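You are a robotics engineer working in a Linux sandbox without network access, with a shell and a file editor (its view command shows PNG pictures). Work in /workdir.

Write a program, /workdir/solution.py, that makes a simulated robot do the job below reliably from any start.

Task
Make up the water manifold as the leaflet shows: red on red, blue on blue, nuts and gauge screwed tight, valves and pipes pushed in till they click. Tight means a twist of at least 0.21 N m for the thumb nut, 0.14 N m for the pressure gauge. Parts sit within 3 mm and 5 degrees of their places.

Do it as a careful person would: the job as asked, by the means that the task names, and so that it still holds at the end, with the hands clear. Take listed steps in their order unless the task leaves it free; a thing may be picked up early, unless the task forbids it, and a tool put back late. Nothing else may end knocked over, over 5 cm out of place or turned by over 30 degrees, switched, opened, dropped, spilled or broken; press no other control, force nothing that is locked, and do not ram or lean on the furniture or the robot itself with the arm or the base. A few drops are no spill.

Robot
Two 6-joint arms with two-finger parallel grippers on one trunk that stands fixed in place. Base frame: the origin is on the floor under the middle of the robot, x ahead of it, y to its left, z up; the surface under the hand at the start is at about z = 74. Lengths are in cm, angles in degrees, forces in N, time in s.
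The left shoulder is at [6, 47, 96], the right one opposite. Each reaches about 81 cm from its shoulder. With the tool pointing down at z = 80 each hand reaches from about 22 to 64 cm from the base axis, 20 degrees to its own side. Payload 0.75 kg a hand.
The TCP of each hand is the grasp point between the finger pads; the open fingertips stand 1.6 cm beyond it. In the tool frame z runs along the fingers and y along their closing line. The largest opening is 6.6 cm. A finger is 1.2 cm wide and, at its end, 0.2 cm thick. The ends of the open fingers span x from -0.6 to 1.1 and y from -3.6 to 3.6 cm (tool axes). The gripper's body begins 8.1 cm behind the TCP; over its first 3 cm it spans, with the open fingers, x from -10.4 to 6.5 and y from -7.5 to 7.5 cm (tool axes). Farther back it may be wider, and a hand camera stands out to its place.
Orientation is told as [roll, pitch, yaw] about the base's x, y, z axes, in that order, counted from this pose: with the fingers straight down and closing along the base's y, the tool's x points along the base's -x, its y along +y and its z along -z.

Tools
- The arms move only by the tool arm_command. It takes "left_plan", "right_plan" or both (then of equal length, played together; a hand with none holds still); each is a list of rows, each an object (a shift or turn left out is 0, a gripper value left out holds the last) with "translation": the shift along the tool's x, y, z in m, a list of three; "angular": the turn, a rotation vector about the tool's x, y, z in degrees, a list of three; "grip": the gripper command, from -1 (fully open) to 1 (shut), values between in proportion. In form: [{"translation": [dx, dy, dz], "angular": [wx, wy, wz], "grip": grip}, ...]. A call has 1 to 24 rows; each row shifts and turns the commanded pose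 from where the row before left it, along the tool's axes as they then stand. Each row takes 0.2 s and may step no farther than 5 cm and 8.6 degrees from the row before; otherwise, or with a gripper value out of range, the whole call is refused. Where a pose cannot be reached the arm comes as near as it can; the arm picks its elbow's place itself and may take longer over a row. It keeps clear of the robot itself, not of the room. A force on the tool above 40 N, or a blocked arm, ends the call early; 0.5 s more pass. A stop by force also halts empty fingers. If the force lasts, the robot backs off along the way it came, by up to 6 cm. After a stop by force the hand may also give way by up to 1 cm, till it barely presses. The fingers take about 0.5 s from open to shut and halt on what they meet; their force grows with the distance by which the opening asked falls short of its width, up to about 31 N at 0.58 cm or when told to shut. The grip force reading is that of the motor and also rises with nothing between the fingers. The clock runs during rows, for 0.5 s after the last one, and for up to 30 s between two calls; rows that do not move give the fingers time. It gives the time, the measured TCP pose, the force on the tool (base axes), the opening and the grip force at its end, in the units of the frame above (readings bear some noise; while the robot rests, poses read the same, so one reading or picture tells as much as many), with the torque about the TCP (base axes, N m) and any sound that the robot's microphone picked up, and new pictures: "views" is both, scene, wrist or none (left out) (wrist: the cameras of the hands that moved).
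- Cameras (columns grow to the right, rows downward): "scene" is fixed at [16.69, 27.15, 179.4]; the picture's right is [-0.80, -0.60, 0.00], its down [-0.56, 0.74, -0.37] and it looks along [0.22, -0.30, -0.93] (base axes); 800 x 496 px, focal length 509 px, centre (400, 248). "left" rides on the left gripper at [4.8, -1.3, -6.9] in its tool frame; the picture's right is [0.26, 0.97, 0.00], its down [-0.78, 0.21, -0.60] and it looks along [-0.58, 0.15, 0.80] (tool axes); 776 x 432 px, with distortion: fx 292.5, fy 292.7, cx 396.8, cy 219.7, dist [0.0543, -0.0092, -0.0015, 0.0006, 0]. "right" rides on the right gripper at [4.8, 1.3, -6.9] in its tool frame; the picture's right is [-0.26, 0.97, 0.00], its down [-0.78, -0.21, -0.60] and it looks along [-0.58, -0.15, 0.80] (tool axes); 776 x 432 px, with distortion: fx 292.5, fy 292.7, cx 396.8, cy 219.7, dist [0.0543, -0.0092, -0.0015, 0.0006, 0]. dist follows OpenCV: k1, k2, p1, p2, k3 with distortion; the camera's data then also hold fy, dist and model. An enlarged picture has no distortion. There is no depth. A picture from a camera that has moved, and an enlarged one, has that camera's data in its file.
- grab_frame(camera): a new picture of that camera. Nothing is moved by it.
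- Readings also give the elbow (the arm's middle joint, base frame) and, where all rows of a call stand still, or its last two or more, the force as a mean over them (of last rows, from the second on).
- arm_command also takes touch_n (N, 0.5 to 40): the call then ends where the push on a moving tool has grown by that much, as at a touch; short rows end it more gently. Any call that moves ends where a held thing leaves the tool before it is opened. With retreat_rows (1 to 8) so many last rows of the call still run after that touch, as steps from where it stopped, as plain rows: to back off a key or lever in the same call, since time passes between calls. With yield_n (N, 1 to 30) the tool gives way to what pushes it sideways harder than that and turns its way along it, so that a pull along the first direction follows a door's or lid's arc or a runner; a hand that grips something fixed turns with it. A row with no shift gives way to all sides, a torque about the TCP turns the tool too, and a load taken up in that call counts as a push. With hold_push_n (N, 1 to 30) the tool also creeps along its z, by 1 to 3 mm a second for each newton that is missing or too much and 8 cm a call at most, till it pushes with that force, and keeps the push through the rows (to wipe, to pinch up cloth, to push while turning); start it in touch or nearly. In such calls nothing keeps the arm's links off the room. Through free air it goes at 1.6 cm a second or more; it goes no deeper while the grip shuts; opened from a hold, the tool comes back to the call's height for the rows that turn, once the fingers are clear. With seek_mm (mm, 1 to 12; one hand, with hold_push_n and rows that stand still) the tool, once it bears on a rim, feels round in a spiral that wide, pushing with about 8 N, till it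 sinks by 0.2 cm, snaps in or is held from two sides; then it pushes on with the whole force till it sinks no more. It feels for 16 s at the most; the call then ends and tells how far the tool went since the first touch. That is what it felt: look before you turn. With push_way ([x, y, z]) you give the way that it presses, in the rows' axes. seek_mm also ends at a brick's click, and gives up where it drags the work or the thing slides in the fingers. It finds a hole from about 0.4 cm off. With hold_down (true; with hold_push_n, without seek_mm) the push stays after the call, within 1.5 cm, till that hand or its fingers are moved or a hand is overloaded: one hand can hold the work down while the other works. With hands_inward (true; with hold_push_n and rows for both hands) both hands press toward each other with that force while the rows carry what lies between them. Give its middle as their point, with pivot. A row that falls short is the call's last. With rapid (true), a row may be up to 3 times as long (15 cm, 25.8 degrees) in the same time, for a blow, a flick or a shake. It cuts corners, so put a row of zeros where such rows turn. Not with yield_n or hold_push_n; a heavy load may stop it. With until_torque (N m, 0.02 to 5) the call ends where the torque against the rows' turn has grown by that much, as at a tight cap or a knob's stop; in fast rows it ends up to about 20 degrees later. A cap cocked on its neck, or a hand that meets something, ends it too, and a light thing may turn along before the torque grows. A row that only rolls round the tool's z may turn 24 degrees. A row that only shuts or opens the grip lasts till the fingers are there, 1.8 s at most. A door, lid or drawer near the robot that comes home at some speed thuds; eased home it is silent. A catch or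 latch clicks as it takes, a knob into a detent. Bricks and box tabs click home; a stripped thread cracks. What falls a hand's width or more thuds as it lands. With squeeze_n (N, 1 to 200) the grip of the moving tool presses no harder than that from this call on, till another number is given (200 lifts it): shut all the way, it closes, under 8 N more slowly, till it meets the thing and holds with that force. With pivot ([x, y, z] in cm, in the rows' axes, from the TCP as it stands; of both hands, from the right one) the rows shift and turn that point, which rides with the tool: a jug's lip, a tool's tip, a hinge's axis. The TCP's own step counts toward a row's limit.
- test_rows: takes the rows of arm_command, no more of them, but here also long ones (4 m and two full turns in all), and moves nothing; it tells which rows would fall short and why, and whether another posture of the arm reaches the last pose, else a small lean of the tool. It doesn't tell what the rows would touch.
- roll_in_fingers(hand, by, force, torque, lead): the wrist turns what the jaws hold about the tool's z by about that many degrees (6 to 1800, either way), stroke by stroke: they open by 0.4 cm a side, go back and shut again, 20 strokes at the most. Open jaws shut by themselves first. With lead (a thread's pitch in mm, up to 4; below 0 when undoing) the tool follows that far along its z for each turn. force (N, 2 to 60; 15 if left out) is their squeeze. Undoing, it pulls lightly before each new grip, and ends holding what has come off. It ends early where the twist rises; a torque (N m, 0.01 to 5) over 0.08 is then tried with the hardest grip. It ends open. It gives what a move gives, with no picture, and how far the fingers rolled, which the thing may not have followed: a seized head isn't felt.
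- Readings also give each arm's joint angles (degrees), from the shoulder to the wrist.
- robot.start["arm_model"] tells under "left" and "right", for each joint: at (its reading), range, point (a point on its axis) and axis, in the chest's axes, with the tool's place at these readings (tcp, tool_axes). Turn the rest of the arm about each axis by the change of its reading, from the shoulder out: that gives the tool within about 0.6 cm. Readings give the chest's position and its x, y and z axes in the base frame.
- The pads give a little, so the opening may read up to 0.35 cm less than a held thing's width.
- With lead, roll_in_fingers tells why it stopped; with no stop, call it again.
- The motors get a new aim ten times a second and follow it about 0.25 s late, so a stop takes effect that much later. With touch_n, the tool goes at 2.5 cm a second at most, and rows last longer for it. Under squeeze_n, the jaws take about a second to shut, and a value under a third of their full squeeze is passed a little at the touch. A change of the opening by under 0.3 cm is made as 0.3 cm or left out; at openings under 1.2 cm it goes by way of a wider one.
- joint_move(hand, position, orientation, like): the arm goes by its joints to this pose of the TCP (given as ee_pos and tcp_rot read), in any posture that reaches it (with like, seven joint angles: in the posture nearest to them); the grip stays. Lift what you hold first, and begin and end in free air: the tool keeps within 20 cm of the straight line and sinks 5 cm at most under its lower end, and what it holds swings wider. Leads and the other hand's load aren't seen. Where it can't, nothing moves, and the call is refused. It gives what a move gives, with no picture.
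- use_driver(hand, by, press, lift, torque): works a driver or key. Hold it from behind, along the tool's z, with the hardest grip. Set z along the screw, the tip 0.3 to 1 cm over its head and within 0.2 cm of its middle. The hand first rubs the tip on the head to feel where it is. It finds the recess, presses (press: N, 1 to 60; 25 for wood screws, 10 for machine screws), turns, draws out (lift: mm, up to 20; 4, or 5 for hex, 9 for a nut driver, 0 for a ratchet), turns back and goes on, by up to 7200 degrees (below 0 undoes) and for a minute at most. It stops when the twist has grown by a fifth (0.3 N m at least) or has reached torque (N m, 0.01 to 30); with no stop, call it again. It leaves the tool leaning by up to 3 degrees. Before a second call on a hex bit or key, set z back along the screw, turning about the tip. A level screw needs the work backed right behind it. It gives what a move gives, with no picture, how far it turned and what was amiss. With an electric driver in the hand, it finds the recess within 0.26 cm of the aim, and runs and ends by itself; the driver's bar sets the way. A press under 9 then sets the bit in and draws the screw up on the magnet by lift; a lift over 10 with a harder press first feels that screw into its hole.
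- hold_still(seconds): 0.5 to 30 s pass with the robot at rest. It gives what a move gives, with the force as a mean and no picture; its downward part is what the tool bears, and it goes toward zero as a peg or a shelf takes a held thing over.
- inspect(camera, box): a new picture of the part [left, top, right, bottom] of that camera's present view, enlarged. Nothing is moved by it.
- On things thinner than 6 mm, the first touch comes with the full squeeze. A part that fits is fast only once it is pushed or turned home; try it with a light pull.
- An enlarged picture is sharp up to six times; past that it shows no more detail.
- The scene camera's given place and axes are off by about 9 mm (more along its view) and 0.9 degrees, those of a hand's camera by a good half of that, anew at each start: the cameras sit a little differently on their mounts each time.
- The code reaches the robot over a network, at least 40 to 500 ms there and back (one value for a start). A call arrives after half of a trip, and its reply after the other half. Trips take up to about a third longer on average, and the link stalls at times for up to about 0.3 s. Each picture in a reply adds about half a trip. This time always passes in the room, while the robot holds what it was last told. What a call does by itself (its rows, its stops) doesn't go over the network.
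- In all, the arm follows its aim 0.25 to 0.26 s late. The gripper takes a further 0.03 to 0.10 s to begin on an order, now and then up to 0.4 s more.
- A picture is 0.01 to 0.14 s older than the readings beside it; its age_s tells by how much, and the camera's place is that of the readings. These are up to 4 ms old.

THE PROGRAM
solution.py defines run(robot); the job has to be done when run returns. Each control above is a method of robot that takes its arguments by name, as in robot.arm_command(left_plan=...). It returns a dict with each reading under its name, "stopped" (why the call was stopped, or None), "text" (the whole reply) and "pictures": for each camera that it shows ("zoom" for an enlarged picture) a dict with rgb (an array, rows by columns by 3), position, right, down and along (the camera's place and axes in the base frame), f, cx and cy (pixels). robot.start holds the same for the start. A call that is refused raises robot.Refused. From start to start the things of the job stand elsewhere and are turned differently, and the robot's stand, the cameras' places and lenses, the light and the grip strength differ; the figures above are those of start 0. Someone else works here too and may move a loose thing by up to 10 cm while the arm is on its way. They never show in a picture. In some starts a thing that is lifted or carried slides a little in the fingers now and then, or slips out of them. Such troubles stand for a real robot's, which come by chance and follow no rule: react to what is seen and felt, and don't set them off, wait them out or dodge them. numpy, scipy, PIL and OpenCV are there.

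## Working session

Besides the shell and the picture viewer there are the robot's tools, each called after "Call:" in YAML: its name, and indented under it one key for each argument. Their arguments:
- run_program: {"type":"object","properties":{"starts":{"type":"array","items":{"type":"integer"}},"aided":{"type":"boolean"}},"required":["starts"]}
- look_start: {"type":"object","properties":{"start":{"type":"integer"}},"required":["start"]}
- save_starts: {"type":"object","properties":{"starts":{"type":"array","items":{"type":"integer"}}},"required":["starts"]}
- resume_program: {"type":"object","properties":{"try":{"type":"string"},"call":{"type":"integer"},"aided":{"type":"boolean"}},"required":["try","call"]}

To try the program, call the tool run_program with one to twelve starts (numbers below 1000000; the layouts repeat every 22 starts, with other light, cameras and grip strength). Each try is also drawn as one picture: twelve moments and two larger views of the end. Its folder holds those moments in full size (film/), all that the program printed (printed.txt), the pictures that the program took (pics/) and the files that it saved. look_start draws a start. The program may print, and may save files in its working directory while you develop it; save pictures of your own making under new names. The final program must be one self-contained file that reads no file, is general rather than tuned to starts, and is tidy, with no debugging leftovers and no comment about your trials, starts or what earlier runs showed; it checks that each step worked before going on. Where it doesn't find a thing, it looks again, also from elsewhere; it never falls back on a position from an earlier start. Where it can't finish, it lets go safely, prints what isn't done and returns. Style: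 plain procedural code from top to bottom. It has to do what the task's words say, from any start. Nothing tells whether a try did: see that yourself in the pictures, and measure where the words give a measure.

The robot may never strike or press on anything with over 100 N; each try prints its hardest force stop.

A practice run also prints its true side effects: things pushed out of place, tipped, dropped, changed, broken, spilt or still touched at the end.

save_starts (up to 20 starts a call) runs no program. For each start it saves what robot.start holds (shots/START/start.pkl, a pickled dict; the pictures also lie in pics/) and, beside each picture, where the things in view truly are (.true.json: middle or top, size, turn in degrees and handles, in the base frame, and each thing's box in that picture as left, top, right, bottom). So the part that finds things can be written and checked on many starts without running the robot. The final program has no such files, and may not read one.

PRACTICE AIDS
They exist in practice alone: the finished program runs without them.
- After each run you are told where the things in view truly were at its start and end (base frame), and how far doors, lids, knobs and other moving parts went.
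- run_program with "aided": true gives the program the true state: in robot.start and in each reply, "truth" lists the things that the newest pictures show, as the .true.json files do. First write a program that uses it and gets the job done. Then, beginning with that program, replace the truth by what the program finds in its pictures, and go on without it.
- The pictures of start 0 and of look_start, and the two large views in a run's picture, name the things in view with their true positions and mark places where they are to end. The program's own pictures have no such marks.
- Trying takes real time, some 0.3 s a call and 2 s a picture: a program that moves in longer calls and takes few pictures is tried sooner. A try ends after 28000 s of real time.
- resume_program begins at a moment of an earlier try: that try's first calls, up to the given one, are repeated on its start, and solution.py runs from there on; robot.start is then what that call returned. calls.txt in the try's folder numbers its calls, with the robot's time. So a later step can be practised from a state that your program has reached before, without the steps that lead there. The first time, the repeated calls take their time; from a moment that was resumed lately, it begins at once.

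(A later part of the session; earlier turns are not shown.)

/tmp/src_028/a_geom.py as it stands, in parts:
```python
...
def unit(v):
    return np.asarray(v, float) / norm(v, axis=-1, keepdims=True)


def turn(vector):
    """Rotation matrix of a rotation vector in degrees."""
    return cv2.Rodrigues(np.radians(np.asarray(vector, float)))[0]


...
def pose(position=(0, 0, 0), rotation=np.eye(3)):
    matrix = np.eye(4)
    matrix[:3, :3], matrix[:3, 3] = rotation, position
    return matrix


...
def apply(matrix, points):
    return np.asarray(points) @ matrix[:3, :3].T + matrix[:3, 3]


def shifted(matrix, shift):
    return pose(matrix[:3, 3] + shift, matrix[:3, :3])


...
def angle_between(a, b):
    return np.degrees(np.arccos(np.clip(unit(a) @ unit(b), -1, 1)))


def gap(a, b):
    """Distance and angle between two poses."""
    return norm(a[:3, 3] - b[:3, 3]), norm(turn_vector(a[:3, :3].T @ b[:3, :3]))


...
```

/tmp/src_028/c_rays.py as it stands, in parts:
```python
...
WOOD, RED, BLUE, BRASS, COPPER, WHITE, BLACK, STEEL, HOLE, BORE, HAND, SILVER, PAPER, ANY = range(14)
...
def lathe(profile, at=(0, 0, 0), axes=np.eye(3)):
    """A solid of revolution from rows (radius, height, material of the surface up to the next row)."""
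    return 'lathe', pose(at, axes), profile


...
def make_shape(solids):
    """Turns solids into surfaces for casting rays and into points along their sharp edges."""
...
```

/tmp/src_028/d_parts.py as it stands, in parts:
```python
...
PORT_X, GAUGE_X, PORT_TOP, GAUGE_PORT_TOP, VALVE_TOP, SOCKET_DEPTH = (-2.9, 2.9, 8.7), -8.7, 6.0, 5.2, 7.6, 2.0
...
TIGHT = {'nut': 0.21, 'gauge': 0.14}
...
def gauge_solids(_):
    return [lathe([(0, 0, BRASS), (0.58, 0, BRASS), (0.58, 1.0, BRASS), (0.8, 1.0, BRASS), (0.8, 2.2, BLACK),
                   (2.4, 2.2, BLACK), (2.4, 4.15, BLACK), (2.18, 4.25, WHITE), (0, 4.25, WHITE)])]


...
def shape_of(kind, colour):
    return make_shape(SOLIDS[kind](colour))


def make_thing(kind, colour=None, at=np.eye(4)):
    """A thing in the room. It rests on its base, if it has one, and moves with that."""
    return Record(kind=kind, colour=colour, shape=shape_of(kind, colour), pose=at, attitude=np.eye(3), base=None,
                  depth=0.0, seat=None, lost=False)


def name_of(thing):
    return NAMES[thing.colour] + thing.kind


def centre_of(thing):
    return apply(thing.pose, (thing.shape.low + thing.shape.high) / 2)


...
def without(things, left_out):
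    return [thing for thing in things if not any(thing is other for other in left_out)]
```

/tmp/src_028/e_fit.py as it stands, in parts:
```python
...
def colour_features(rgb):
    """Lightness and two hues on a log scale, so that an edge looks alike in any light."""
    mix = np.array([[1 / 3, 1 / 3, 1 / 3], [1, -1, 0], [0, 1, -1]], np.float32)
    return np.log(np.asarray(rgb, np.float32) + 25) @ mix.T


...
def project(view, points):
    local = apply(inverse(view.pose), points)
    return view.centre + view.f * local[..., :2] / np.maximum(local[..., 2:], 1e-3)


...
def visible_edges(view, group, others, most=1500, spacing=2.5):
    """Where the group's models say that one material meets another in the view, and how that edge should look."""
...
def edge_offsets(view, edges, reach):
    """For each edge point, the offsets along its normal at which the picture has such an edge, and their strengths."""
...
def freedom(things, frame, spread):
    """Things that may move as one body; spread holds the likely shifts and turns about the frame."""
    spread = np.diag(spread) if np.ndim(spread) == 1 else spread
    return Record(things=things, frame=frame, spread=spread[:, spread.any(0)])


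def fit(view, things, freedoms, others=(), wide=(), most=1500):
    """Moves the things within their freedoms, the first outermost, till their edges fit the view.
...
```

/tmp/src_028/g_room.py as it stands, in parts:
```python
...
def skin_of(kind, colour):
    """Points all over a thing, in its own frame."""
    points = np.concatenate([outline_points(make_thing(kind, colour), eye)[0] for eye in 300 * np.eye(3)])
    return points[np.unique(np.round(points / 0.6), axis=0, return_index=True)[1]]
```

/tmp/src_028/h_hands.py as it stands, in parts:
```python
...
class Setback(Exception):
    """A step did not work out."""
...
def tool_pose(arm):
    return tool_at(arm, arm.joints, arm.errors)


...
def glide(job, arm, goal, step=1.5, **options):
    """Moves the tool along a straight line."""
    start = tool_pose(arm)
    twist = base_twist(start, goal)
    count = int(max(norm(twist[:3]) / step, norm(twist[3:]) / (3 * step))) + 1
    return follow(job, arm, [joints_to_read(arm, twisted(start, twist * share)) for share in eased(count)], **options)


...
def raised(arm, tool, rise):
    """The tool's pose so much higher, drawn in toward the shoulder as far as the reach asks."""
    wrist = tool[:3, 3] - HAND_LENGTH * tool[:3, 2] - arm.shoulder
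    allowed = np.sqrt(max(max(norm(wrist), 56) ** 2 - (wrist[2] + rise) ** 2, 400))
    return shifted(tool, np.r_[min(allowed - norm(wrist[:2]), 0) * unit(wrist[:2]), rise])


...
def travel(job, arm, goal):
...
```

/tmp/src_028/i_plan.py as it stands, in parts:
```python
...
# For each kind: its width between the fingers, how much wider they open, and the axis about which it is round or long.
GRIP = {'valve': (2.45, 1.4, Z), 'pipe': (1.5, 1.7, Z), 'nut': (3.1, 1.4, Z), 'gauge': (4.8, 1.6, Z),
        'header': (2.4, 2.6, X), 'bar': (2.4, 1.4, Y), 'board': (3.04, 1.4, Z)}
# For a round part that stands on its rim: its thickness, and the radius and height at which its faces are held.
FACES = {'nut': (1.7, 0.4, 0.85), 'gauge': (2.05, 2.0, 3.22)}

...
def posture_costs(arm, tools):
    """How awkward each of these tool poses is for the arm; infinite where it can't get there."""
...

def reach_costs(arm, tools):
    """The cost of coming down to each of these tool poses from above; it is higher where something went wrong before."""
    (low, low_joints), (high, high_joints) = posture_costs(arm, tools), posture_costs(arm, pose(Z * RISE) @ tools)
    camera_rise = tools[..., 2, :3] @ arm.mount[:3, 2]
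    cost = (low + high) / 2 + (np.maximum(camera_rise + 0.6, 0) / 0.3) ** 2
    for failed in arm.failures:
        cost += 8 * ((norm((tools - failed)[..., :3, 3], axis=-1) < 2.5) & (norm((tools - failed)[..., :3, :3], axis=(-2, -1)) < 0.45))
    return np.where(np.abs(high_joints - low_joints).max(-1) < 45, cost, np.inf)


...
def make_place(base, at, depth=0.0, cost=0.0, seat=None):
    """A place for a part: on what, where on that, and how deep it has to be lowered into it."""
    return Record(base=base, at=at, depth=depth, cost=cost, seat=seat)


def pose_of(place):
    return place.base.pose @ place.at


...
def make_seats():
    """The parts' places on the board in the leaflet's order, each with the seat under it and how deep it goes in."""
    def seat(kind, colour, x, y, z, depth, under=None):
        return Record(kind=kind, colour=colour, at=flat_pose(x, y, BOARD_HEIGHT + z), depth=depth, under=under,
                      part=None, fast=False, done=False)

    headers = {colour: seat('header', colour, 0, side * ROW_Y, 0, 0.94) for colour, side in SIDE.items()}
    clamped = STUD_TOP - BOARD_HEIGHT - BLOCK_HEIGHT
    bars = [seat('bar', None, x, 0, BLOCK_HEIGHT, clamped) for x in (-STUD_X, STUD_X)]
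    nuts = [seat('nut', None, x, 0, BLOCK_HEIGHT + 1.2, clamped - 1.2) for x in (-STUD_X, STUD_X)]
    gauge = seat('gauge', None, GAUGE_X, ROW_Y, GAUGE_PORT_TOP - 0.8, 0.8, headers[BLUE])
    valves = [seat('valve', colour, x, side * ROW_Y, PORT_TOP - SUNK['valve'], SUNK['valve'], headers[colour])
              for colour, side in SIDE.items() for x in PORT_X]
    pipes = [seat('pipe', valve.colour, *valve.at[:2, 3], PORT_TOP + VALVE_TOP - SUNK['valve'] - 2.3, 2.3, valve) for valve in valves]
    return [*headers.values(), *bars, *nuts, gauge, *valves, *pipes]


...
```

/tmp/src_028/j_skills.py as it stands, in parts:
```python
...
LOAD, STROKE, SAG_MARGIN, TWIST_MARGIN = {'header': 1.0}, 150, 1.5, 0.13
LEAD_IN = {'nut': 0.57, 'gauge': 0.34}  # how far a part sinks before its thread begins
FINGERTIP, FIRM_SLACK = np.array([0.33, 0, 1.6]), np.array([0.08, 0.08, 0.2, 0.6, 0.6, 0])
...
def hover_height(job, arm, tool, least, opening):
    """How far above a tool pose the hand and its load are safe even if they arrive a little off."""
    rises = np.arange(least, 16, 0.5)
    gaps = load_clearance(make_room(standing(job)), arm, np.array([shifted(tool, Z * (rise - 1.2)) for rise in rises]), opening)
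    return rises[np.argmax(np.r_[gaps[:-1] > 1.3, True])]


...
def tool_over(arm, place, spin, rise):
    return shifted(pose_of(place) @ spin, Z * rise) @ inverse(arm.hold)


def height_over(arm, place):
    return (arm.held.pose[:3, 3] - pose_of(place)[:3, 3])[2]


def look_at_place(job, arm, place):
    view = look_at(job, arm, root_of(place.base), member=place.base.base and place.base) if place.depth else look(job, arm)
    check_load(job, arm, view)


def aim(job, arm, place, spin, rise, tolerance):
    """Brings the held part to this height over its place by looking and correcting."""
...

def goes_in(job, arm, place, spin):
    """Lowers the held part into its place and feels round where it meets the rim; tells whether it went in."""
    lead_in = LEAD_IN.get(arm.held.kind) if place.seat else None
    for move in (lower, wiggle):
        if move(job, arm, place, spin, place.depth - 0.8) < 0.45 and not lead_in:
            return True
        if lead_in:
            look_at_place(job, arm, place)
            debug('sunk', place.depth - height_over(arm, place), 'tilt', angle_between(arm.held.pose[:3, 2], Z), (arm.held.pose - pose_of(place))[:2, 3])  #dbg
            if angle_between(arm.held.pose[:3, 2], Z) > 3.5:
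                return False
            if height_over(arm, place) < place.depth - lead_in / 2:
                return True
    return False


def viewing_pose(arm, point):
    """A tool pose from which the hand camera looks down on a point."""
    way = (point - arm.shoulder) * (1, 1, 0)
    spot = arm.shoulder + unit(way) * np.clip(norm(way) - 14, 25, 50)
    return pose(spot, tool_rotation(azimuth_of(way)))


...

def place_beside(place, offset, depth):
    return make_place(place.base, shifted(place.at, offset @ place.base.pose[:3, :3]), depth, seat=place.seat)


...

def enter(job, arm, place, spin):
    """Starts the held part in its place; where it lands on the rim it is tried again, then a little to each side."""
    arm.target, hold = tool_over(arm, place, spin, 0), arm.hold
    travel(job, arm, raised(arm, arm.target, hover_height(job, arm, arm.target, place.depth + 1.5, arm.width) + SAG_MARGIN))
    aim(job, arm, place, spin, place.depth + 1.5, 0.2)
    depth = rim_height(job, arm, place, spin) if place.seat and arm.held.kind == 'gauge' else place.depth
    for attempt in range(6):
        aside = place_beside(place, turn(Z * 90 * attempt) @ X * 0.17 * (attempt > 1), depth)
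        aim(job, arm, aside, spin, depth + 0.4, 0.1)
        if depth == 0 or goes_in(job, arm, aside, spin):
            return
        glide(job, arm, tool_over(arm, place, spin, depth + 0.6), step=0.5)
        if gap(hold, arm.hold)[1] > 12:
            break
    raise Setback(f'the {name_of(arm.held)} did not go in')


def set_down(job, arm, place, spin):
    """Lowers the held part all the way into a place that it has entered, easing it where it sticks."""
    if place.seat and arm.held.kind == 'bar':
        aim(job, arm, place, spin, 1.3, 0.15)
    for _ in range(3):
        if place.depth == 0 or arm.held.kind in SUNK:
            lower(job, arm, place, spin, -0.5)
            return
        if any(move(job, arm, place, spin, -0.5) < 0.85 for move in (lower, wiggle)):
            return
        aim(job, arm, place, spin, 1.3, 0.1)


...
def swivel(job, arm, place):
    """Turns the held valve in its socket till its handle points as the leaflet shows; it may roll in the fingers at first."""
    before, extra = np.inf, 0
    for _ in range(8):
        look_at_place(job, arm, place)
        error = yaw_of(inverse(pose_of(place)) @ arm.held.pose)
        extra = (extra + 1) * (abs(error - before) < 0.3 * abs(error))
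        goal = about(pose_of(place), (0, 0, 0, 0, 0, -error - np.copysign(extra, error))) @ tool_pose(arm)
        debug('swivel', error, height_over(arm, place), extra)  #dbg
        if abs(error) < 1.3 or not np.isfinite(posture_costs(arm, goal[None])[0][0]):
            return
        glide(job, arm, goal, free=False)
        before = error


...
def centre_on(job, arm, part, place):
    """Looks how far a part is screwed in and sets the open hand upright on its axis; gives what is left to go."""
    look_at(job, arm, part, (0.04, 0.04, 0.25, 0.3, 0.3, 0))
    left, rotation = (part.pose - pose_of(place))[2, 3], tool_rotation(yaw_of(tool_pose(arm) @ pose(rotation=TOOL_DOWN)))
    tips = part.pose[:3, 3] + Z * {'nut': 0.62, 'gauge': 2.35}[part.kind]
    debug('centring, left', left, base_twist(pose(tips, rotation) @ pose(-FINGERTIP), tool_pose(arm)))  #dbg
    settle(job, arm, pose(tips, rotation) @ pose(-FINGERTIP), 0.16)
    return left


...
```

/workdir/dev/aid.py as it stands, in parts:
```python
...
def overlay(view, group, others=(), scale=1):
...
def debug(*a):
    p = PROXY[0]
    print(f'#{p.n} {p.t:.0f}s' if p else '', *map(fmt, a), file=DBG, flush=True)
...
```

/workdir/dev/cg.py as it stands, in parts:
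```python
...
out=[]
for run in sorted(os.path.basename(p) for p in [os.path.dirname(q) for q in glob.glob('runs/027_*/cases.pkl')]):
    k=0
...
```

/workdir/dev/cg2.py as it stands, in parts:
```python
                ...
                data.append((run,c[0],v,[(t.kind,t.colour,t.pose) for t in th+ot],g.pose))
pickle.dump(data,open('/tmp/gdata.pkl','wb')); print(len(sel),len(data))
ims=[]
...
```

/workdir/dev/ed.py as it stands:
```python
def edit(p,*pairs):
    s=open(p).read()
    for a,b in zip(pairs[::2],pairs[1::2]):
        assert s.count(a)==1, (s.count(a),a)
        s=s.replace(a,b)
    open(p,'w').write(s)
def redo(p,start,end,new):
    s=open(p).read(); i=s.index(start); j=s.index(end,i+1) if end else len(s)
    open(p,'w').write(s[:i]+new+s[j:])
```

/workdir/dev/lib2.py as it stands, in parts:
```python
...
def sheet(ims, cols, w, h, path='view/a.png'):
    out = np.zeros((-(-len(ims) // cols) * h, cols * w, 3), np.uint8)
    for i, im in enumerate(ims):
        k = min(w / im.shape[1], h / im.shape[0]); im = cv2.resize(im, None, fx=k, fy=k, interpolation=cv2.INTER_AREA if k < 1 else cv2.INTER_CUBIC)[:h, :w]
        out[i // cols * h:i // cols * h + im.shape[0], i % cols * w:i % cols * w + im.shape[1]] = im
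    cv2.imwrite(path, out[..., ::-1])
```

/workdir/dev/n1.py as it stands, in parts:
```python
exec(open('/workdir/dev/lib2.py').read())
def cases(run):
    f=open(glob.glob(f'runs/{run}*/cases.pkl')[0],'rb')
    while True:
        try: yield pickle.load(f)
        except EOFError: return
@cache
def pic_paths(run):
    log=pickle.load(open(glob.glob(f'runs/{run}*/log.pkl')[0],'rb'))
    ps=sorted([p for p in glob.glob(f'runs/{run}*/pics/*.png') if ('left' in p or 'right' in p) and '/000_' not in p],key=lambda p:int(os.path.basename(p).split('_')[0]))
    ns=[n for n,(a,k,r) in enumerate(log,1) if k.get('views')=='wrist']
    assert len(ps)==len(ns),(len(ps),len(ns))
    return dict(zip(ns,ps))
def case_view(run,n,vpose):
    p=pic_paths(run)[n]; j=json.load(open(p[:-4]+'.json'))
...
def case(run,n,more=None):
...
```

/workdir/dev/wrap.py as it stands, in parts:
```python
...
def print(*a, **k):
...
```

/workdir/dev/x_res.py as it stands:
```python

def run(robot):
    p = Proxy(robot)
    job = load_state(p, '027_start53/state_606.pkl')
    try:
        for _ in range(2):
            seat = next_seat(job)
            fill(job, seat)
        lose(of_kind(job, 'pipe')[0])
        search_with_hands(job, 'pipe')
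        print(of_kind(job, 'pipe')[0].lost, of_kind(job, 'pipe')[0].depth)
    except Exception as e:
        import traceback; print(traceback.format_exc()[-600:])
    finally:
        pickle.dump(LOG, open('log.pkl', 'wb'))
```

View /workdir/view/a.png

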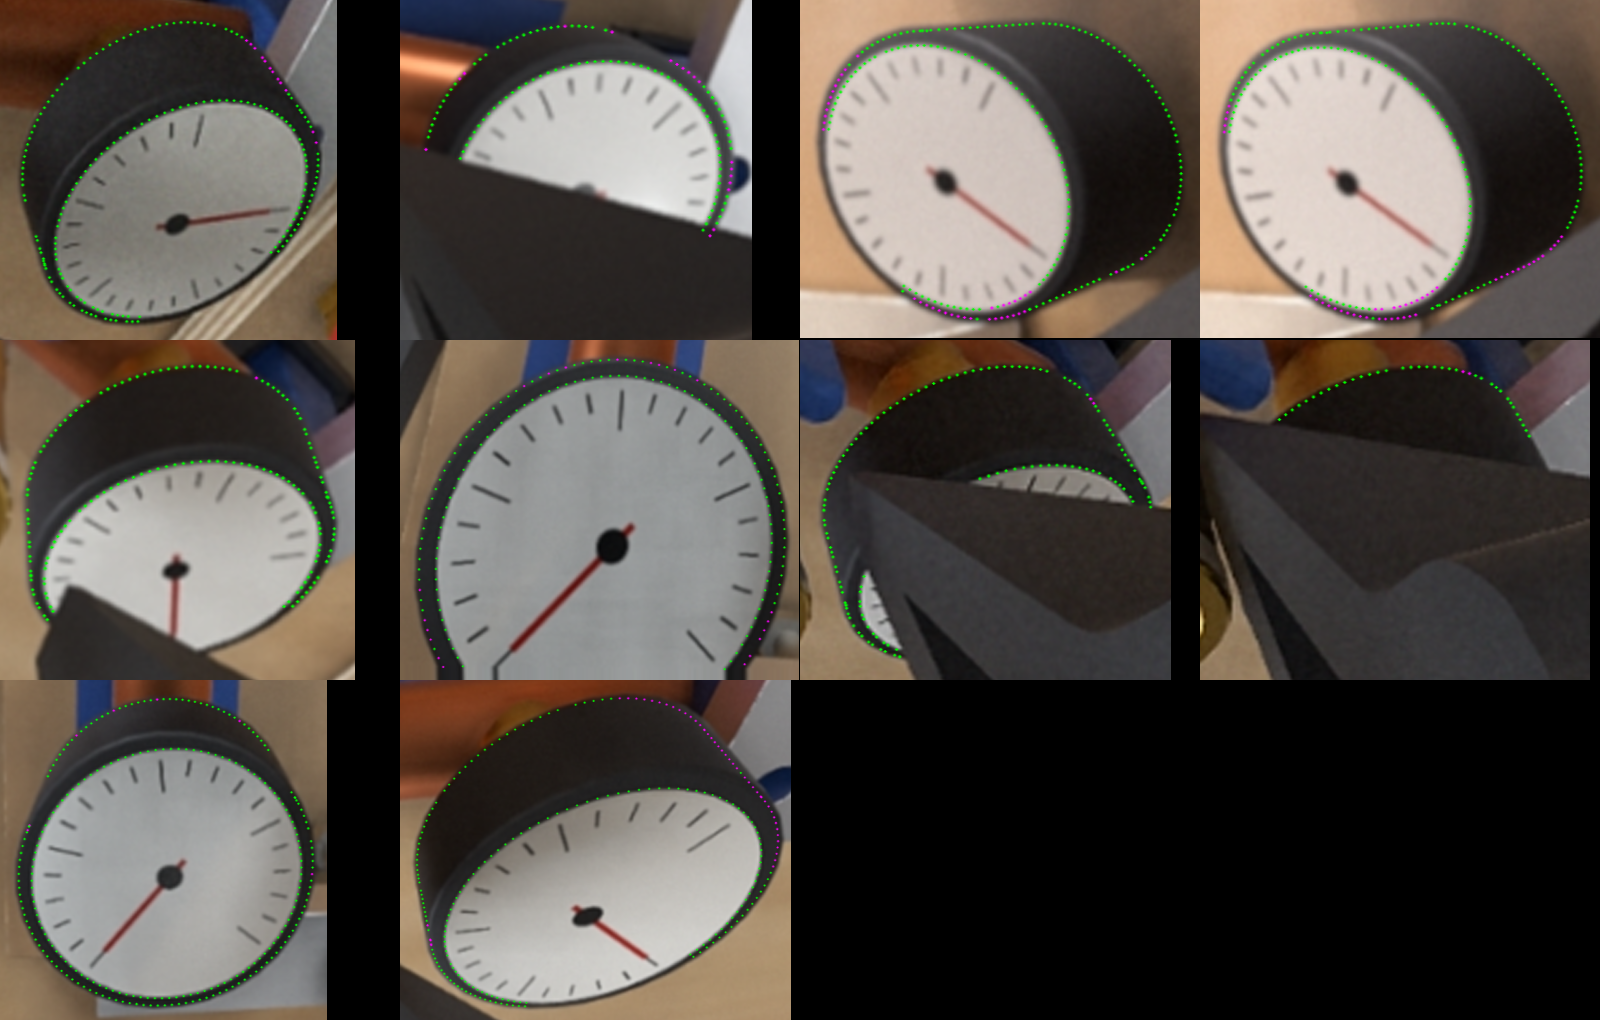

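```bash
cd /workdir && cat > dev/cg3.py <<'E'
exec(open('/workdir/dev/n1.py').read())
def pic_paths(run):
    log=pickle.load(open(glob.glob(f'runs/{run}*/log.pkl')[0],'rb'))
    ps=sorted([p for p in glob.glob(f'runs/{run}*/pics/*.png') if ('left' in p or 'right' in p) and '/000_' not in p],key=lambda p:int(os.path.basename(p).split('_')[0]))
    ns=[n+606*(run[:3]=='030') for n,(a,k,r) in enumerate(log,1) if k.get('views')=='wrist']
    return dict(zip(ns,ps[-len(ns):]))
ims=[]
for run,n,more in (('030',618,None),('030',622,'h'),('030',630,'h'),('030',647,'h'),('030',651,'h'),('030',653,'h'),('027_start50',589,None),('030',616,None)):
    v,gs,ot,_=case(run,n,more); g=[t for t in gs if t.kind=='gauge'][0]; ot=without(gs,[g])+ot
    r=fit(v,[g],[freedom([g],pose(centre_of(g)),(.3,.3,.3,3,3,0))],ot,[0])
    d=(r.poses[0]-g.pose)[:3,3]
    print(run,n,'%.2f'%r.share,'foot move in cam',d@v.pose[:3,:3],'tilt',round(angle_between(r.poses[0][:3,2],Z),1),'sd',np.sqrt(np.diag(r.covariance)), 'dist %.1f'%norm(centre_of(g)-v.pose[:3,3]))
    g.pose=r.poses[0]
    p=project(v,apply(g.pose,skin_of('gauge',None))); a=np.maximum(p.min(0)-14,0).astype(int)*3; b=(p.max(0)+14).astype(int)*3
    v.rgb=(255*(v.rgb/255)**.7).astype(np.uint8)
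    ims.append(overlay(v,[g],ot,3)[a[1]:b[1],a[0]:b[0]][::-1,::-1])
sheet(ims,4,480,440)
E
python3 dev/cg3.py
```

```text
030 618 0.86 foot move in cam [0.02 0.05 0.04] tilt 1.8 sd [0.02 0.02 0.02 0.34 0.34 0.  ] dist 8.8
030 622 0.73 foot move in cam [-0.01 -0.06  0.16] tilt 2.7 sd [0.03 0.02 0.02 0.39 0.43 0.  ] dist 8.4
030 630 0.61 foot move in cam [ 0.   -0.   -0.01] tilt 1.0 sd [0.02 0.02 0.02 0.4  0.42 0.  ] dist 8.4
030 647 0.78 foot move in cam [-0.01  0.    0.01] tilt 1.0 sd [0.03 0.02 0.03 0.51 0.58 0.  ] dist 8.4
030 651 0.85 foot move in cam [ 0. -0. -0.] tilt 2.8 sd [0.02 0.02 0.02 0.39 0.43 0.  ] dist 8.3
030 653 0.90 foot move in cam [ 0.01 -0.02 -0.06] tilt 9.1 sd [0.03 0.03 0.02 0.51 0.56 0.  ] dist 8.1
027_start50 589 0.95 foot move in cam [-0.    0.    0.01] tilt 0.8 sd [0.02 0.03 0.02 0.61 0.52 0.  ] dist 9.3
030 616 1.00 foot move in cam [0. 0. 0.] tilt 0.6 sd [0.02 0.02 0.01 0.32 0.27 0.  ] dist 10.1
```

View /workdir/view/a.png

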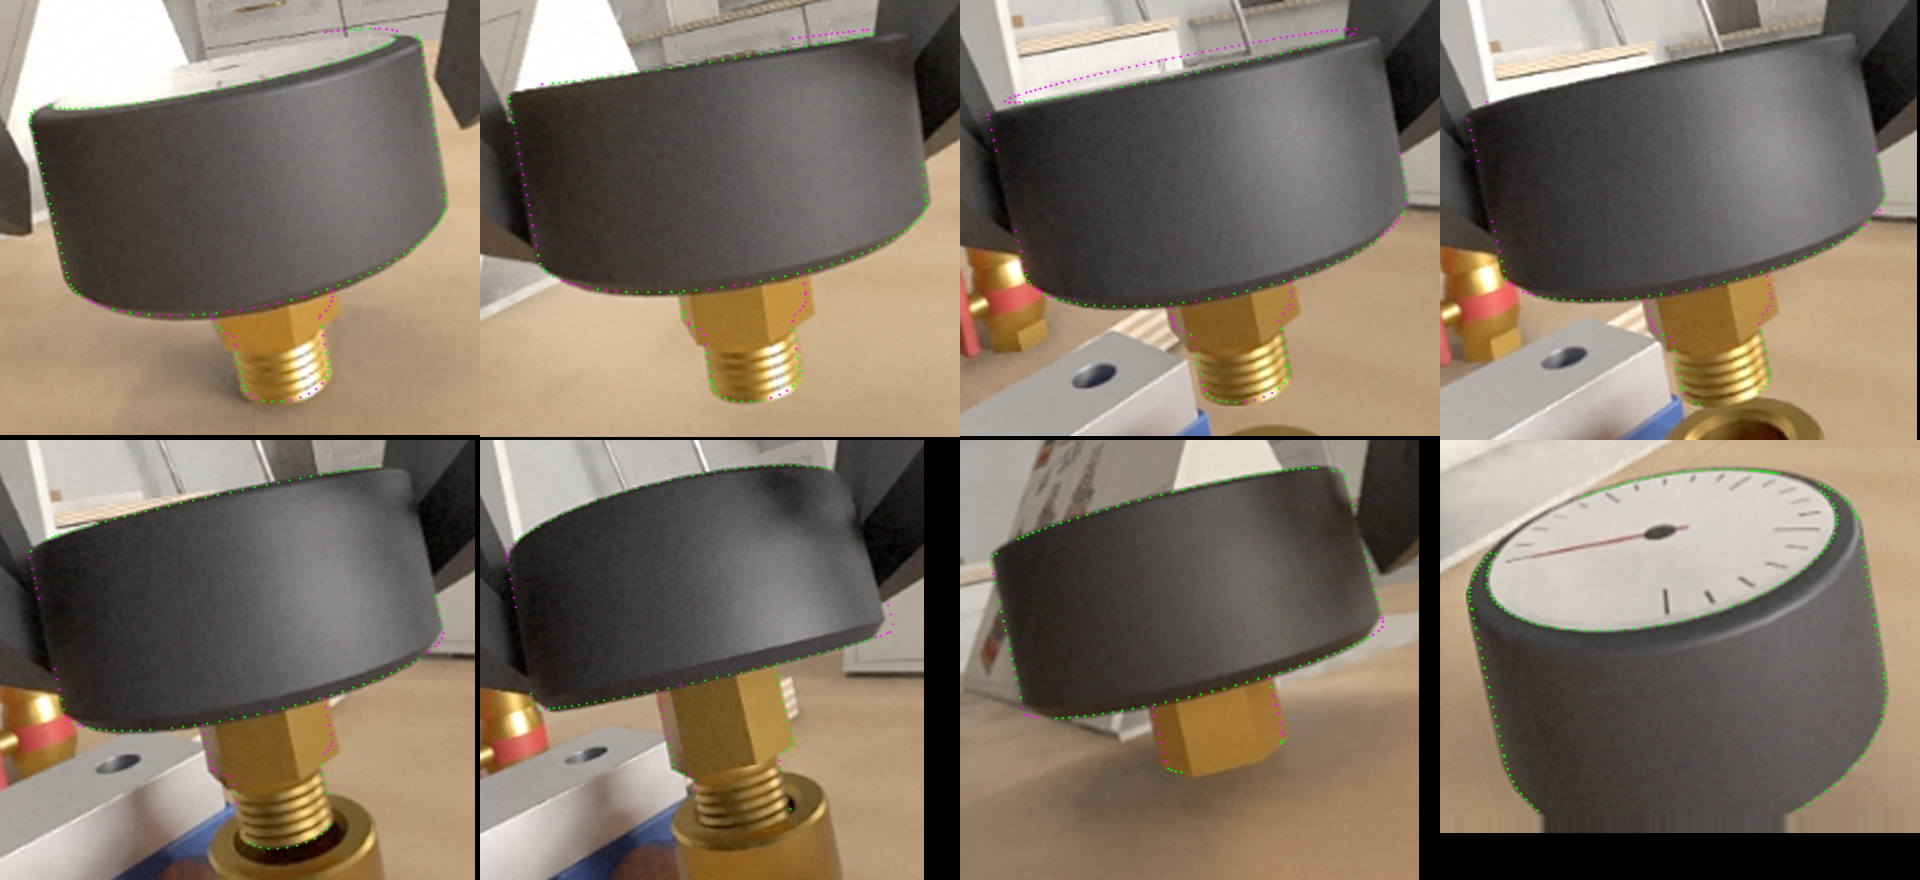

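```bash
cd /workdir && cat > dev/cg4.py <<'E'
exec(open('/workdir/dev/n1.py').read())
@cache
def pic_paths(run):
    log=pickle.load(open(glob.glob(f'runs/{run}*/log.pkl')[0],'rb'))
    ps=sorted([p for p in glob.glob(f'runs/{run}*/pics/*.png') if ('left' in p or 'right' in p) and '/000_' not in p],key=lambda p:int(os.path.basename(p).split('_')[0]))
    ns=[n+606*(run[:3]=='030') for n,(a,k,r) in enumerate(log,1) if k.get('views')=='wrist']
    return dict(zip(ns,ps[-len(ns):]))
held=[]
for run in sorted(os.path.basename(os.path.dirname(q)) for q in glob.glob('runs/027_*/cases.pkl')+glob.glob('runs/030_*/cases.pkl')):
    cs=[c for c in cases(run) if c[1]=='h' and c[3][0][0]=='gauge']
    for c in cs[::max(1,len(cs)//3)][:4]+cs[-1:]:
        held.append((run,c[0],case_view(run,c[0],c[2]),[make_thing(*t) for t in c[4]],c[3][0][2]))
print(len(held),[round(angle_between(h[2].pose[:3,3]-apply(h[4],Z*3.2),h[4][:3,2])) for h in held])
fixed=[]
for run,n,v,ot,gp in pickle.load(open('/tmp/gdata.pkl','rb')):
    v.features=colour_features(v.rgb); fixed.append((run,n,v,[make_thing(*t) for t in ot],gp))
def shape(P):
    R=2.45
    return make_shape([lathe([(0,0,BRASS),(P['rs']-P['cs'],0,BRASS),(P['rs'],P['cs'],BRASS),(P['rs'],P['zn'],BRASS),(P['rn'],P['zn'],BRASS),(P['rn'],P['zb'],BLACK),(R-P['cr'],P['zb'],BLACK),(R,P['zb']+P['cz'],BLACK),(R,P['zt']-P['tz'],BLACK),(R-P['tr'],P['zt'],BLACK),(P['rw'],P['zt']+.001,WHITE),(0,P['zt']+.001,WHITE)])])
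views=held+fixed[:6]
poses=[v[4] for v in views]
def near(v,ot,gp): return [t for t in ot if t.kind in('table','finger','board','header','tray','leaflet') or norm(centre_of(t)-gp[:3,3])<12]
views=[(a,b,v,near(v,ot,gp),gp) for a,b,v,ot,gp in views]
def score(P,keep=False):
    sh=shape(P); tot=[]
    for i,(run,n,v,ot,gp) in enumerate(views):
        g=Record(shape=sh,pose=poses[i])
        r=fit(v,[g],[freedom([g],pose(apply(g.pose,Z*3),g.pose[:3,:3]),(.3,.3,.3,3,3,0))],ot,[0]*keep)
        g.pose=r.poses[0]
        if keep: poses[i]=g.pose
        e=visible_edges(v,[g],ot); o,s=edge_offsets(v,e,3)
        tot.append((np.exp(-.5*(o/.9)**2)*(s>0)).max(1).mean())
    return np.mean(tot)
P=dict(rs=.6,cs=.05,zn=1.0,rn=.86,zb=2.2,cr=.2,cz=.2,zt=4.3,tz=.1,tr=.1,rw=2.2)
t=time.time(); best=score(P,True); print(best,time.time()-t,flush=True)
for step in (.05,.03,.02):
    for k in P:
        for sgn in (1,-1):
            moved=False
            while True:
                Q=dict(P); Q[k]=round(Q[k]+sgn*step,3)
                if Q[k]<=0: break
                s=score(Q)
                if s>best+1e-3: best,P,moved=s,Q,True
                else: break
            if moved: break
    best=score(P,True); print(step,best,P,flush=True)
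E
timeout 570 python3 dev/cg4.py
```

```text
45 [10, 10, 10, 10, 12, 12, 12, 12, 4, 4, 4, 4, 72, 71, 72, 72, 72, 18, 19, 19, 20, 20, 13, 13, 13, 15, 9, 9, 87, 88, 88, 13, 13, 13, 12, 81, 96, 23, 38, 38, 80, 80, 82, 94, 94]
0.8372345804613183 4.1481945514678955
0.05 0.8631781112042954 {'rs': 0.6, 'cs': 0.2, 'zn': 1.05, 'rn': 0.86, 'zb': 2.15, 'cr': 0.2, 'cz': 0.2, 'zt': 4.3, 'tz': 0.1, 'tr': 0.1, 'rw': 2.2}
0.03 0.8650082122895788 {'rs': 0.63, 'cs': 0.2, 'zn': 1.05, 'rn': 0.86, 'zb': 2.15, 'cr': 0.2, 'cz': 0.2, 'zt': 4.33, 'tz': 0.1, 'tr': 0.1, 'rw': 2.2}
0.02 0.8681881368477573 {'rs': 0.65, 'cs': 0.22, 'zn': 1.01, 'rn': 0.86, 'zb': 2.15, 'cr': 0.2, 'cz': 0.2, 'zt': 4.33, 'tz': 0.1, 'tr': 0.1, 'rw': 2.2}
```

```bash
cd /workdir && cat > dev/cg5.py <<'E'
src=open('/workdir/dev/cg4.py').read()
exec(src[:src.index('P=dict')])
P=dict(rs=.61,cs=.07,zn=1.02,rn=.86,zb=2.17,cr=.2,cz=.2,zt=4.31,tz=.1,tr=.1,rw=2.2)
new=shape(P); old=shape_of('gauge',None)
print(score(P,True)); shape=lambda P: old; print(score(P,True))
for run,n,v,ot,gp in fixed:
    print([ '%.2f'%(fit(v,[g],[freedom([g],gp,(.3,.3,.3,0,0,0))],ot,[0]).poses[0]-gp)[2,3] for g in (Record(shape=old,pose=gp),Record(shape=new,pose=gp))],end='')
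print()
import re
for run in sorted({h[0] for h in held}):
    ns={int(l.split()[0][1:]):l.split('sunk')[1].strip() for l in open(f'runs/{run}/debug.txt') if ' sunk ' in l}
    for c in cases(run):
        if c[1]=='h' and c[3][0][0]=='gauge' and c[0] in ns:
            v=case_view(run,c[0],c[2]); ot=[make_thing(*t) for t in c[4]]
            port=apply([t for t in ot if t.kind=='header' and t.colour==BLUE][0].pose,(GAUGE_X,0,GAUGE_PORT_TOP))
            a=unit((port-v.pose[:3,3])*(1,1,0)); F=np.c_[a,np.cross(Z,a),Z]; o=[]
            for sh in (old,new):
                g=Record(shape=sh,pose=c[3][0][2])
                r=fit(v,[g],[freedom([g],pose(apply(g.pose,Z*3.2),g.pose[:3,:3]),(.2,.2,.2,1,1,0))],ot,[0])
                o+=[(r.poses[0][:3,3]-port)@F,'%.2f %.0f'%(r.share,angle_between(r.poses[0][:3,2],Z))]
            print(run[9:],c[0],round(angle_between(v.pose[:3,3]-port,Z)),ns[c[0]][:15],*o)
E
timeout 570 python3 dev/cg5.py
```

```text
45 [10, 10, 10, 10, 12, 12, 12, 12, 4, 4, 4, 4, 72, 71, 72, 72, 72, 18, 19, 19, 20, 20, 13, 13, 13, 15, 9, 9, 87, 88, 88, 13, 13, 13, 12, 81, 96, 23, 38, 38, 80, 80, 82, 94, 94]
0.8546896760789207
0.7403830210645922
['0.14', '-0.05']['0.02', '-0.19']['0.18', '-0.01']['0.16', '-0.02']['0.07', '-0.12']['0.05', '-0.14']['0.09', '-0.13']['-0.01', '-0.12']['0.07', '-0.12']['0.06', '-0.10']
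33 429 8 0.22 tilt 0.44 [-0.02  0.01 -0.21] 0.97 0 [ 0.02 -0.   -0.4 ] 0.98 0
35 574 9 0.31 tilt 0.85 [-0.08 -0.01 -0.31] 0.98 1 [-0.05  0.   -0.47] 0.98 1
37 538 3 0.20 tilt 0.39 [-0.04 -0.1  -0.2 ] 0.91 1 [-0.01 -0.1  -0.37] 0.92 1
41 559 54 -0.12 tilt 0.85 [0.29 0.4  0.12] 0.82 1 [0.31 0.39 0.05] 0.90 1
41 561 57 0.18 tilt 0.59 [-0.2   0.   -0.18] 0.83 0 [-0.22  0.02 -0.26] 1.00 0
45 1051 15 -0.09 tilt 2.31 [ 0.19 -0.21  0.09] 0.98 2 [ 0.25 -0.2  -0.08] 0.99 3
45 1053 15 0.22 tilt 0.85 [-0.17  0.05 -0.22] 0.99 1 [-0.12  0.07 -0.39] 0.99 1
46 475 11 0.20 tilt 2.01 [-0.07  0.02 -0.2 ] 0.98 2 [-0.05  0.04 -0.37] 1.00 2
50 618 70 0.04 tilt 1.02 [ 0.25  0.33 -0.05] 0.85 1 [ 0.57  0.34 -0.08] 0.96 1
50 621 72 0.38 tilt 0.90 [-0.26 -0.06 -0.38] 0.87 1 [-0.04 -0.05 -0.45] 0.99 1
51 493 10 0.25 tilt 1.33 [-0.01 -0.02 -0.25] 0.98 1 [ 0.01 -0.01 -0.43] 0.99 1
53 646 63 -0.12 tilt 0.81 [0.4  0.01 0.11] 0.80 1 [0.5  0.01 0.04] 0.89 0
53 648 65 0.13 tilt 9.46 [-0.35 -0.05 -0.14] 0.83 10 [-0.09 -0.04 -0.23] 0.88 11
53 728 14 0.07 tilt 2.71 [-0.17 -0.01 -0.07] 0.97 3 [-0.12 -0.01 -0.24] 0.97 3
53 730 16 0.10 tilt 1.60 [-0.15 -0.03 -0.1 ] 0.98 2 [-0.09 -0.02 -0.27] 0.97 1
53 740 16 -0.15 tilt 2.79 [-0.04 -0.14  0.15] 0.96 3 [ 0.01 -0.13 -0.01] 0.98 3
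53 742 19 -0.18 tilt 10.5 [-0.63  0.12  0.19] 0.96 11 [-0.61  0.13  0.05] 0.97 11
53 765 24 -0.28 tilt 1.65 [0.72 0.54 0.28] 0.93 2 [0.77 0.55 0.15] 0.94 2
53 767 25 -0.16 tilt 1.17 [0.46 0.54 0.16] 0.95 1 [0.51 0.55 0.02] 0.94 1
53 651 61 0.06 tilt 2.76  [ 0.06 -0.02  0.07] 0.86 3 [ 0.14 -0.01 -0.02] 0.95 3
53 653 65 0.29 tilt 8.32  [-0.41  0.01 -0.16] 0.90 9 [-0.15  0.03 -0.24] 0.91 10
```

```bash
cd /workdir && cat dev/ed.py && cat > /tmp/e.py <<'E'
import sys; sys.path.insert(0,'dev')
from ed import *
edit('src/d_parts.py','''    return [lathe([(0, 0, BRASS), (0.58, 0, BRASS), (0.58, 1.0, BRASS), (0.8, 1.0, BRASS), (0.8, 2.2, BLACK),
                   (2.4, 2.2, BLACK), (2.4, 4.15, BLACK), (2.18, 4.25, WHITE), (0, 4.25, WHITE)])]''',
'''    return [lathe([(0, 0, BRASS), (0.54, 0, BRASS), (0.61, 0.07, BRASS), (0.61, 1.0, BRASS), (0.86, 1.0, BRASS),
                   (0.86, 2.17, BLACK), (2.25, 2.17, BLACK), (2.45, 2.37, BLACK), (2.45, 4.2, BLACK), (2.35, 4.3, BLACK),
                   (2.2, 4.31, WHITE), (0, 4.31, WHITE)])]''')
edit('src/i_plan.py',"GAUGE_PORT_TOP - 0.8, 0.8, headers","GAUGE_PORT_TOP - 0.95, 0.95, headers","'gauge': (4.8, 1.6, Z)","'gauge': (4.9, 1.5, Z)","'gauge': (2.05, 2.0, 3.22)","'gauge': (2.15, 2.0, 3.25)")
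redo('src/j_skills.py','def goes_in','def viewing_pose','''def meets_thread(job, arm, place, spin):
    """Lowers the held nut or gauge onto its thread; feels round where it meets the rim, and straightens it where it tilts."""
    move = lower
    for _ in range(4):
        move(job, arm, place, spin, place.depth - 0.8)
        look_at_place(job, arm, place)
        debug('sunk', place.depth - height_over(arm, place), 'tilt', angle_between(arm.held.pose[:3, 2], Z), (arm.held.pose - pose_of(place))[:2, 3])  #dbg
        sunk = height_over(arm, place) < place.depth - LEAD_IN[arm.held.kind] / 2
        upright = angle_between(arm.held.pose[:3, 2], Z) < 3.5
        if sunk == upright or (move is wiggle and not sunk) or not can_reach(arm, tool_over(arm, place, spin, 0)):
            break
        move = lower if sunk else wiggle
    return sunk and upright


def goes_in(job, arm, place, spin):
    """Lowers the held part into its place and feels round where it meets the rim; tells whether it went in."""
    if place.seat and arm.held.kind in TIGHT:
        return meets_thread(job, arm, place, spin)
    return any(move(job, arm, place, spin, place.depth - 0.8) < 0.45 for move in (lower, wiggle))


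''')
redo('src/j_skills.py','def place_beside','def set_down','''def enter(job, arm, place, spin):
    """Starts the held part in its place; where it lands on the rim it is tried again, then a little to each side."""
    arm.target, hold = tool_over(arm, place, spin, 0), arm.hold
    travel(job, arm, raised(arm, arm.target, hover_height(job, arm, arm.target, place.depth + 1.5, arm.width) + SAG_MARGIN))
    aim(job, arm, place, spin, place.depth + 1.5, 0.2)
    for attempt in range(6):
        offset = turn(Z * 90 * attempt) @ X * 0.17 * (attempt > 1)
        aside = make_place(place.base, shifted(place.at, offset), place.depth, seat=place.seat)
        aim(job, arm, aside, spin, place.depth + 0.4, 0.1)
        if place.depth == 0 or goes_in(job, arm, aside, spin):
            return
        glide(job, arm, shifted(tool_pose(arm), Z * (place.depth + 0.6 - height_over(arm, place))), step=0.5)
        if gap(hold, arm.hold)[1] > (15 if can_reach(arm, tool_over(arm, place, spin, 0)) else 6):
            break
    raise Setback(f'the {name_of(arm.held)} did not go in')


''')
edit('src/j_skills.py',"'gauge': 0.34}","'gauge': 0.42}","not np.isfinite(posture_costs(arm, goal[None])[0][0])","not can_reach(arm, goal)","'gauge': 2.35}","'gauge': 2.45}")
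edit('src/i_plan.py','def reach_costs','''def can_reach(arm, tool):
    return np.isfinite(posture_costs(arm, tool[None])[0][0])


def reach_costs''')
E
python3 /tmp/e.py; grep -n "posture_costs" src/*.py | cut -c1-140; dev/build.sh dev/aid.py dev/x_res.py
```

```text
def edit(p,*pairs):
    s=open(p).read()
    for a,b in zip(pairs[::2],pairs[1::2]):
        assert s.count(a)==1, (s.count(a),a)
        s=s.replace(a,b)
    open(p,'w').write(s)
def redo(p,start,end,new):
    s=open(p).read(); i=s.index(start); j=s.index(end,i+1) if end else len(s)
    open(p,'w').write(s[:i]+new+s[j:])
src/i_plan.py:93:def posture_costs(arm, tools):
src/i_plan.py:107:    return np.isfinite(posture_costs(arm, tool[None])[0][0])
src/i_plan.py:112:    (low, low_joints), (high, high_joints) = posture_costs(arm, tools), posture_costs(arm, pose(Z * RISE) @ tools)
2610 solution.py
```

Call:
resume_program:
  try: "027_start53"
  call: 606
  aided: true

```text
start 53: the program ran to its end; ended at 1451 s after 53 calls; force stops 0; side effects: mf gauge is still touched; picture: runs/031_start53/film.png
truly, at the start (base frame, cm): manifold backboard middle [47.9, 4.3, 78.3], turned -89.0 degrees; hot header middle [48.7, 47.8, 79.4], turned -1.0 degrees; clamp bar middle [55.4, 36.2, 77.0], turned -1.0 degrees; cold header middle [44.6, -34.7, 79.4], turned 0.0 degrees; clamp bar middle [51.7, -23.2, 77.0], turned 0.0 degrees; shutoff valve middle [32.7, 21.9, 75.1], turned -93.0 degrees; branch pipe middle [35.8, 38.1, 79.3], turned -91.0 degrees; shutoff valve middle [41.5, 31.0, 78.2], turned -91.0 degrees; branch pipe middle [42.2, 38.0, 79.3], turned -91.0 degrees; shutoff valve middle [48.0, 30.8, 78.2], turned -91.0 degrees; branch pipe middle [48.7, 37.8, 79.3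], turned -91.0 degrees; thumb nut middle [61.8, 38.5, 77.2], turned -91.0 degrees; shutoff valve middle [31.4, -17.6, 78.2], turned -90.0 degrees; branch pipe middle [32.0, -24.6, 79.3], turned -90.0 degrees; shutoff valve middle [32.2, -8.1, 75.1], turned -81.0 degrees; branch pipe middle [38.5, -24.6, 79.3], turned -90.0 degrees
truly, at the end (base frame, cm): manifold backboard middle [35.8, 5.6, 78.3], turned -97.0 degrees; hot header middle [30.3, 5.6, 79.0], turned -97.0 degrees; clamp bar middle [37.3, 18.4, 80.8], turned 84.0 degrees; cold header middle [41.2, 4.4, 79.0], turned -97.0 degrees; clamp bar middle [34.3, -7.1, 80.8], turned -97.0 degrees; shutoff valve middle [35.2, 31.6, 78.2], turned -134.0 degrees; branch pipe middle [35.8, 38.1, 79.3], turned -91.0 degrees; shutoff valve middle [41.5, 31.0, 78.2], turned -91.0 degrees; branch pipe middle [42.2, 38.0, 79.3], turned -91.0 degrees; shutoff valve middle [48.0, 30.8, 78.2], turned -91.0 degrees; branch pipe middle [48.7, 37.8, 79.3], turned -91.0 degrees; thumb nut middle [37.3, 18.4, 82.2], turned -50.0 degrees; shutoff valve middle [31.4, -17.6, 78.2], turned -90.0 degrees; branch pipe middle [32.0, -24.6, 79.3], turned -90.0 degrees; shutoff valve middle [39.2, -17.6, 78.2], turned 92.0 degrees; branch pipe middle [38.5, -24.6, 79.3], turned -90.0 degrees
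l
    carry(job, [seat.part] if seat.part else (job.doubt < 4 and part_for(job, seat)) or parts_for(job, seat), [place])
    ~~~~~^^^^^^^^^^^^^^^^^^^^^^^^^^^^^^^^^^^^^^^^^^^^^^^^^^^^^^^^^^^^^^^^^^^^^^^^^^^^^^^^^^^^^^^^^^^^^^^^^^^^^^^^^^^^^
  File "solution.py", line 1899, in carry
    put(job, route.arm, *choice)
    ~~~^^^^^^^^^^^^^^^^^^^^^^^^^
  File "solution.py", line 1886, in put
    enter(job, arm, place, spin)
    ~~~~~^^^^^^^^^^^^^^^^^^^^^^^
  File "solution.py", line 1696, in enter
    raise Setback(f'the {name_of(arm.held)} did not go in')
<run_path>.Setback: the gauge did not go in
```

```bash
cd /workdir && grep -v "lag\|settle\|focus\| look" runs/031_start53/debug.txt | cut -c1-150 | sed -n 1,110p; ls runs/031_start53/v0*.jpg | tail -8 | xargs echo
```

```text
#606 0s == route gauge right 25.83 [ 66.49 -25.27  74.  ] lean 49.58
#620 1385s gripped 4.87 [ 0.09 -0.03  0.1   0.1   0.15 -0.39]
#623 1389s held 153 0.57 [ 0.02 -0.14 -0.24  0.08 -2.96 -0.51]
#625 1396s held 194 0.70 [-0.03 -0.07 -0.   -2.25 -0.74 -0.93]
#625 1396s aim 1.53
#627 1399s held 187 0.66 [ 0.13 -0.02  0.09 -0.32  2.25 -0.71]
#627 1399s aim 0.31
#629 1402s held 239 0.74 [-0.02  0.01 -0.23  0.23 -3.67  0.23]
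#629 1402s aim 0.41
#634 1409s held 120 0.89 [ 0.06  0.01  0.13  0.24  5.53 -0.01]
#634 1409s aim 0.53
#637 1414s held 104 0.89 [ 0.01 -0.    0.03 -0.02 -0.72 -0.11]
#637 1414s aim 0.15
#642 1422s lower to 0.00 at 0.84 [ 0.11  0.21  0.84  0.46 -0.52  0.32] [ 0.01  1.9   0.88 -0.65 -0.47  1.02]
#643 1423s held 144 0.92 [-0.03 -0.01  0.08 -0.28  4.45 -0.34]
#643 1423s sunk 0.01 tilt 4.18 [0.06 0.11]
#645 1426s held 154 0.94 [-0.   -0.    0.02 -0.13  0.26  0.05]
#645 1426s aim 0.46
#650 1433s held 133 0.90 [ 0.   -0.    0.01 -0.04  0.15  0.02]
#650 1433s aim 0.22
#655 1441s lower to 0.00 at 0.91 [ 0.03  0.29  0.9   0.43 -0.96  0.48] [-0.11  1.99  0.88  0.46 -0.23  0.25]
#656 1442s held 132 0.92 [-0.01  0.    0.01 -0.02  2.23 -0.03]
#656 1442s sunk -0.02 tilt 1.87 [0.04 0.22]
#657 1447s wiggle to 0.00 at 0.63 [-0.07  0.29  0.63  0.74 -0.41  0.32] [ 0.06  1.72 -0.43  1.56  0.91 -1.54]
#658 1448s held 122 0.89 [-0.11 -0.   -0.2  -1.1   6.08 -1.61]
#658 1448s sunk 0.09 tilt 5.75 [-0.25 -0.04]
runs/031_start53/v0629.jpg runs/031_start53/v0634.jpg runs/031_start53/v0637.jpg runs/031_start53/v0643.jpg runs/031_start53/v0645.jpg runs/031_start53/v0650.jpg runs/031_start53/v0656.jpg runs/031_start53/v0658.jpg
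```

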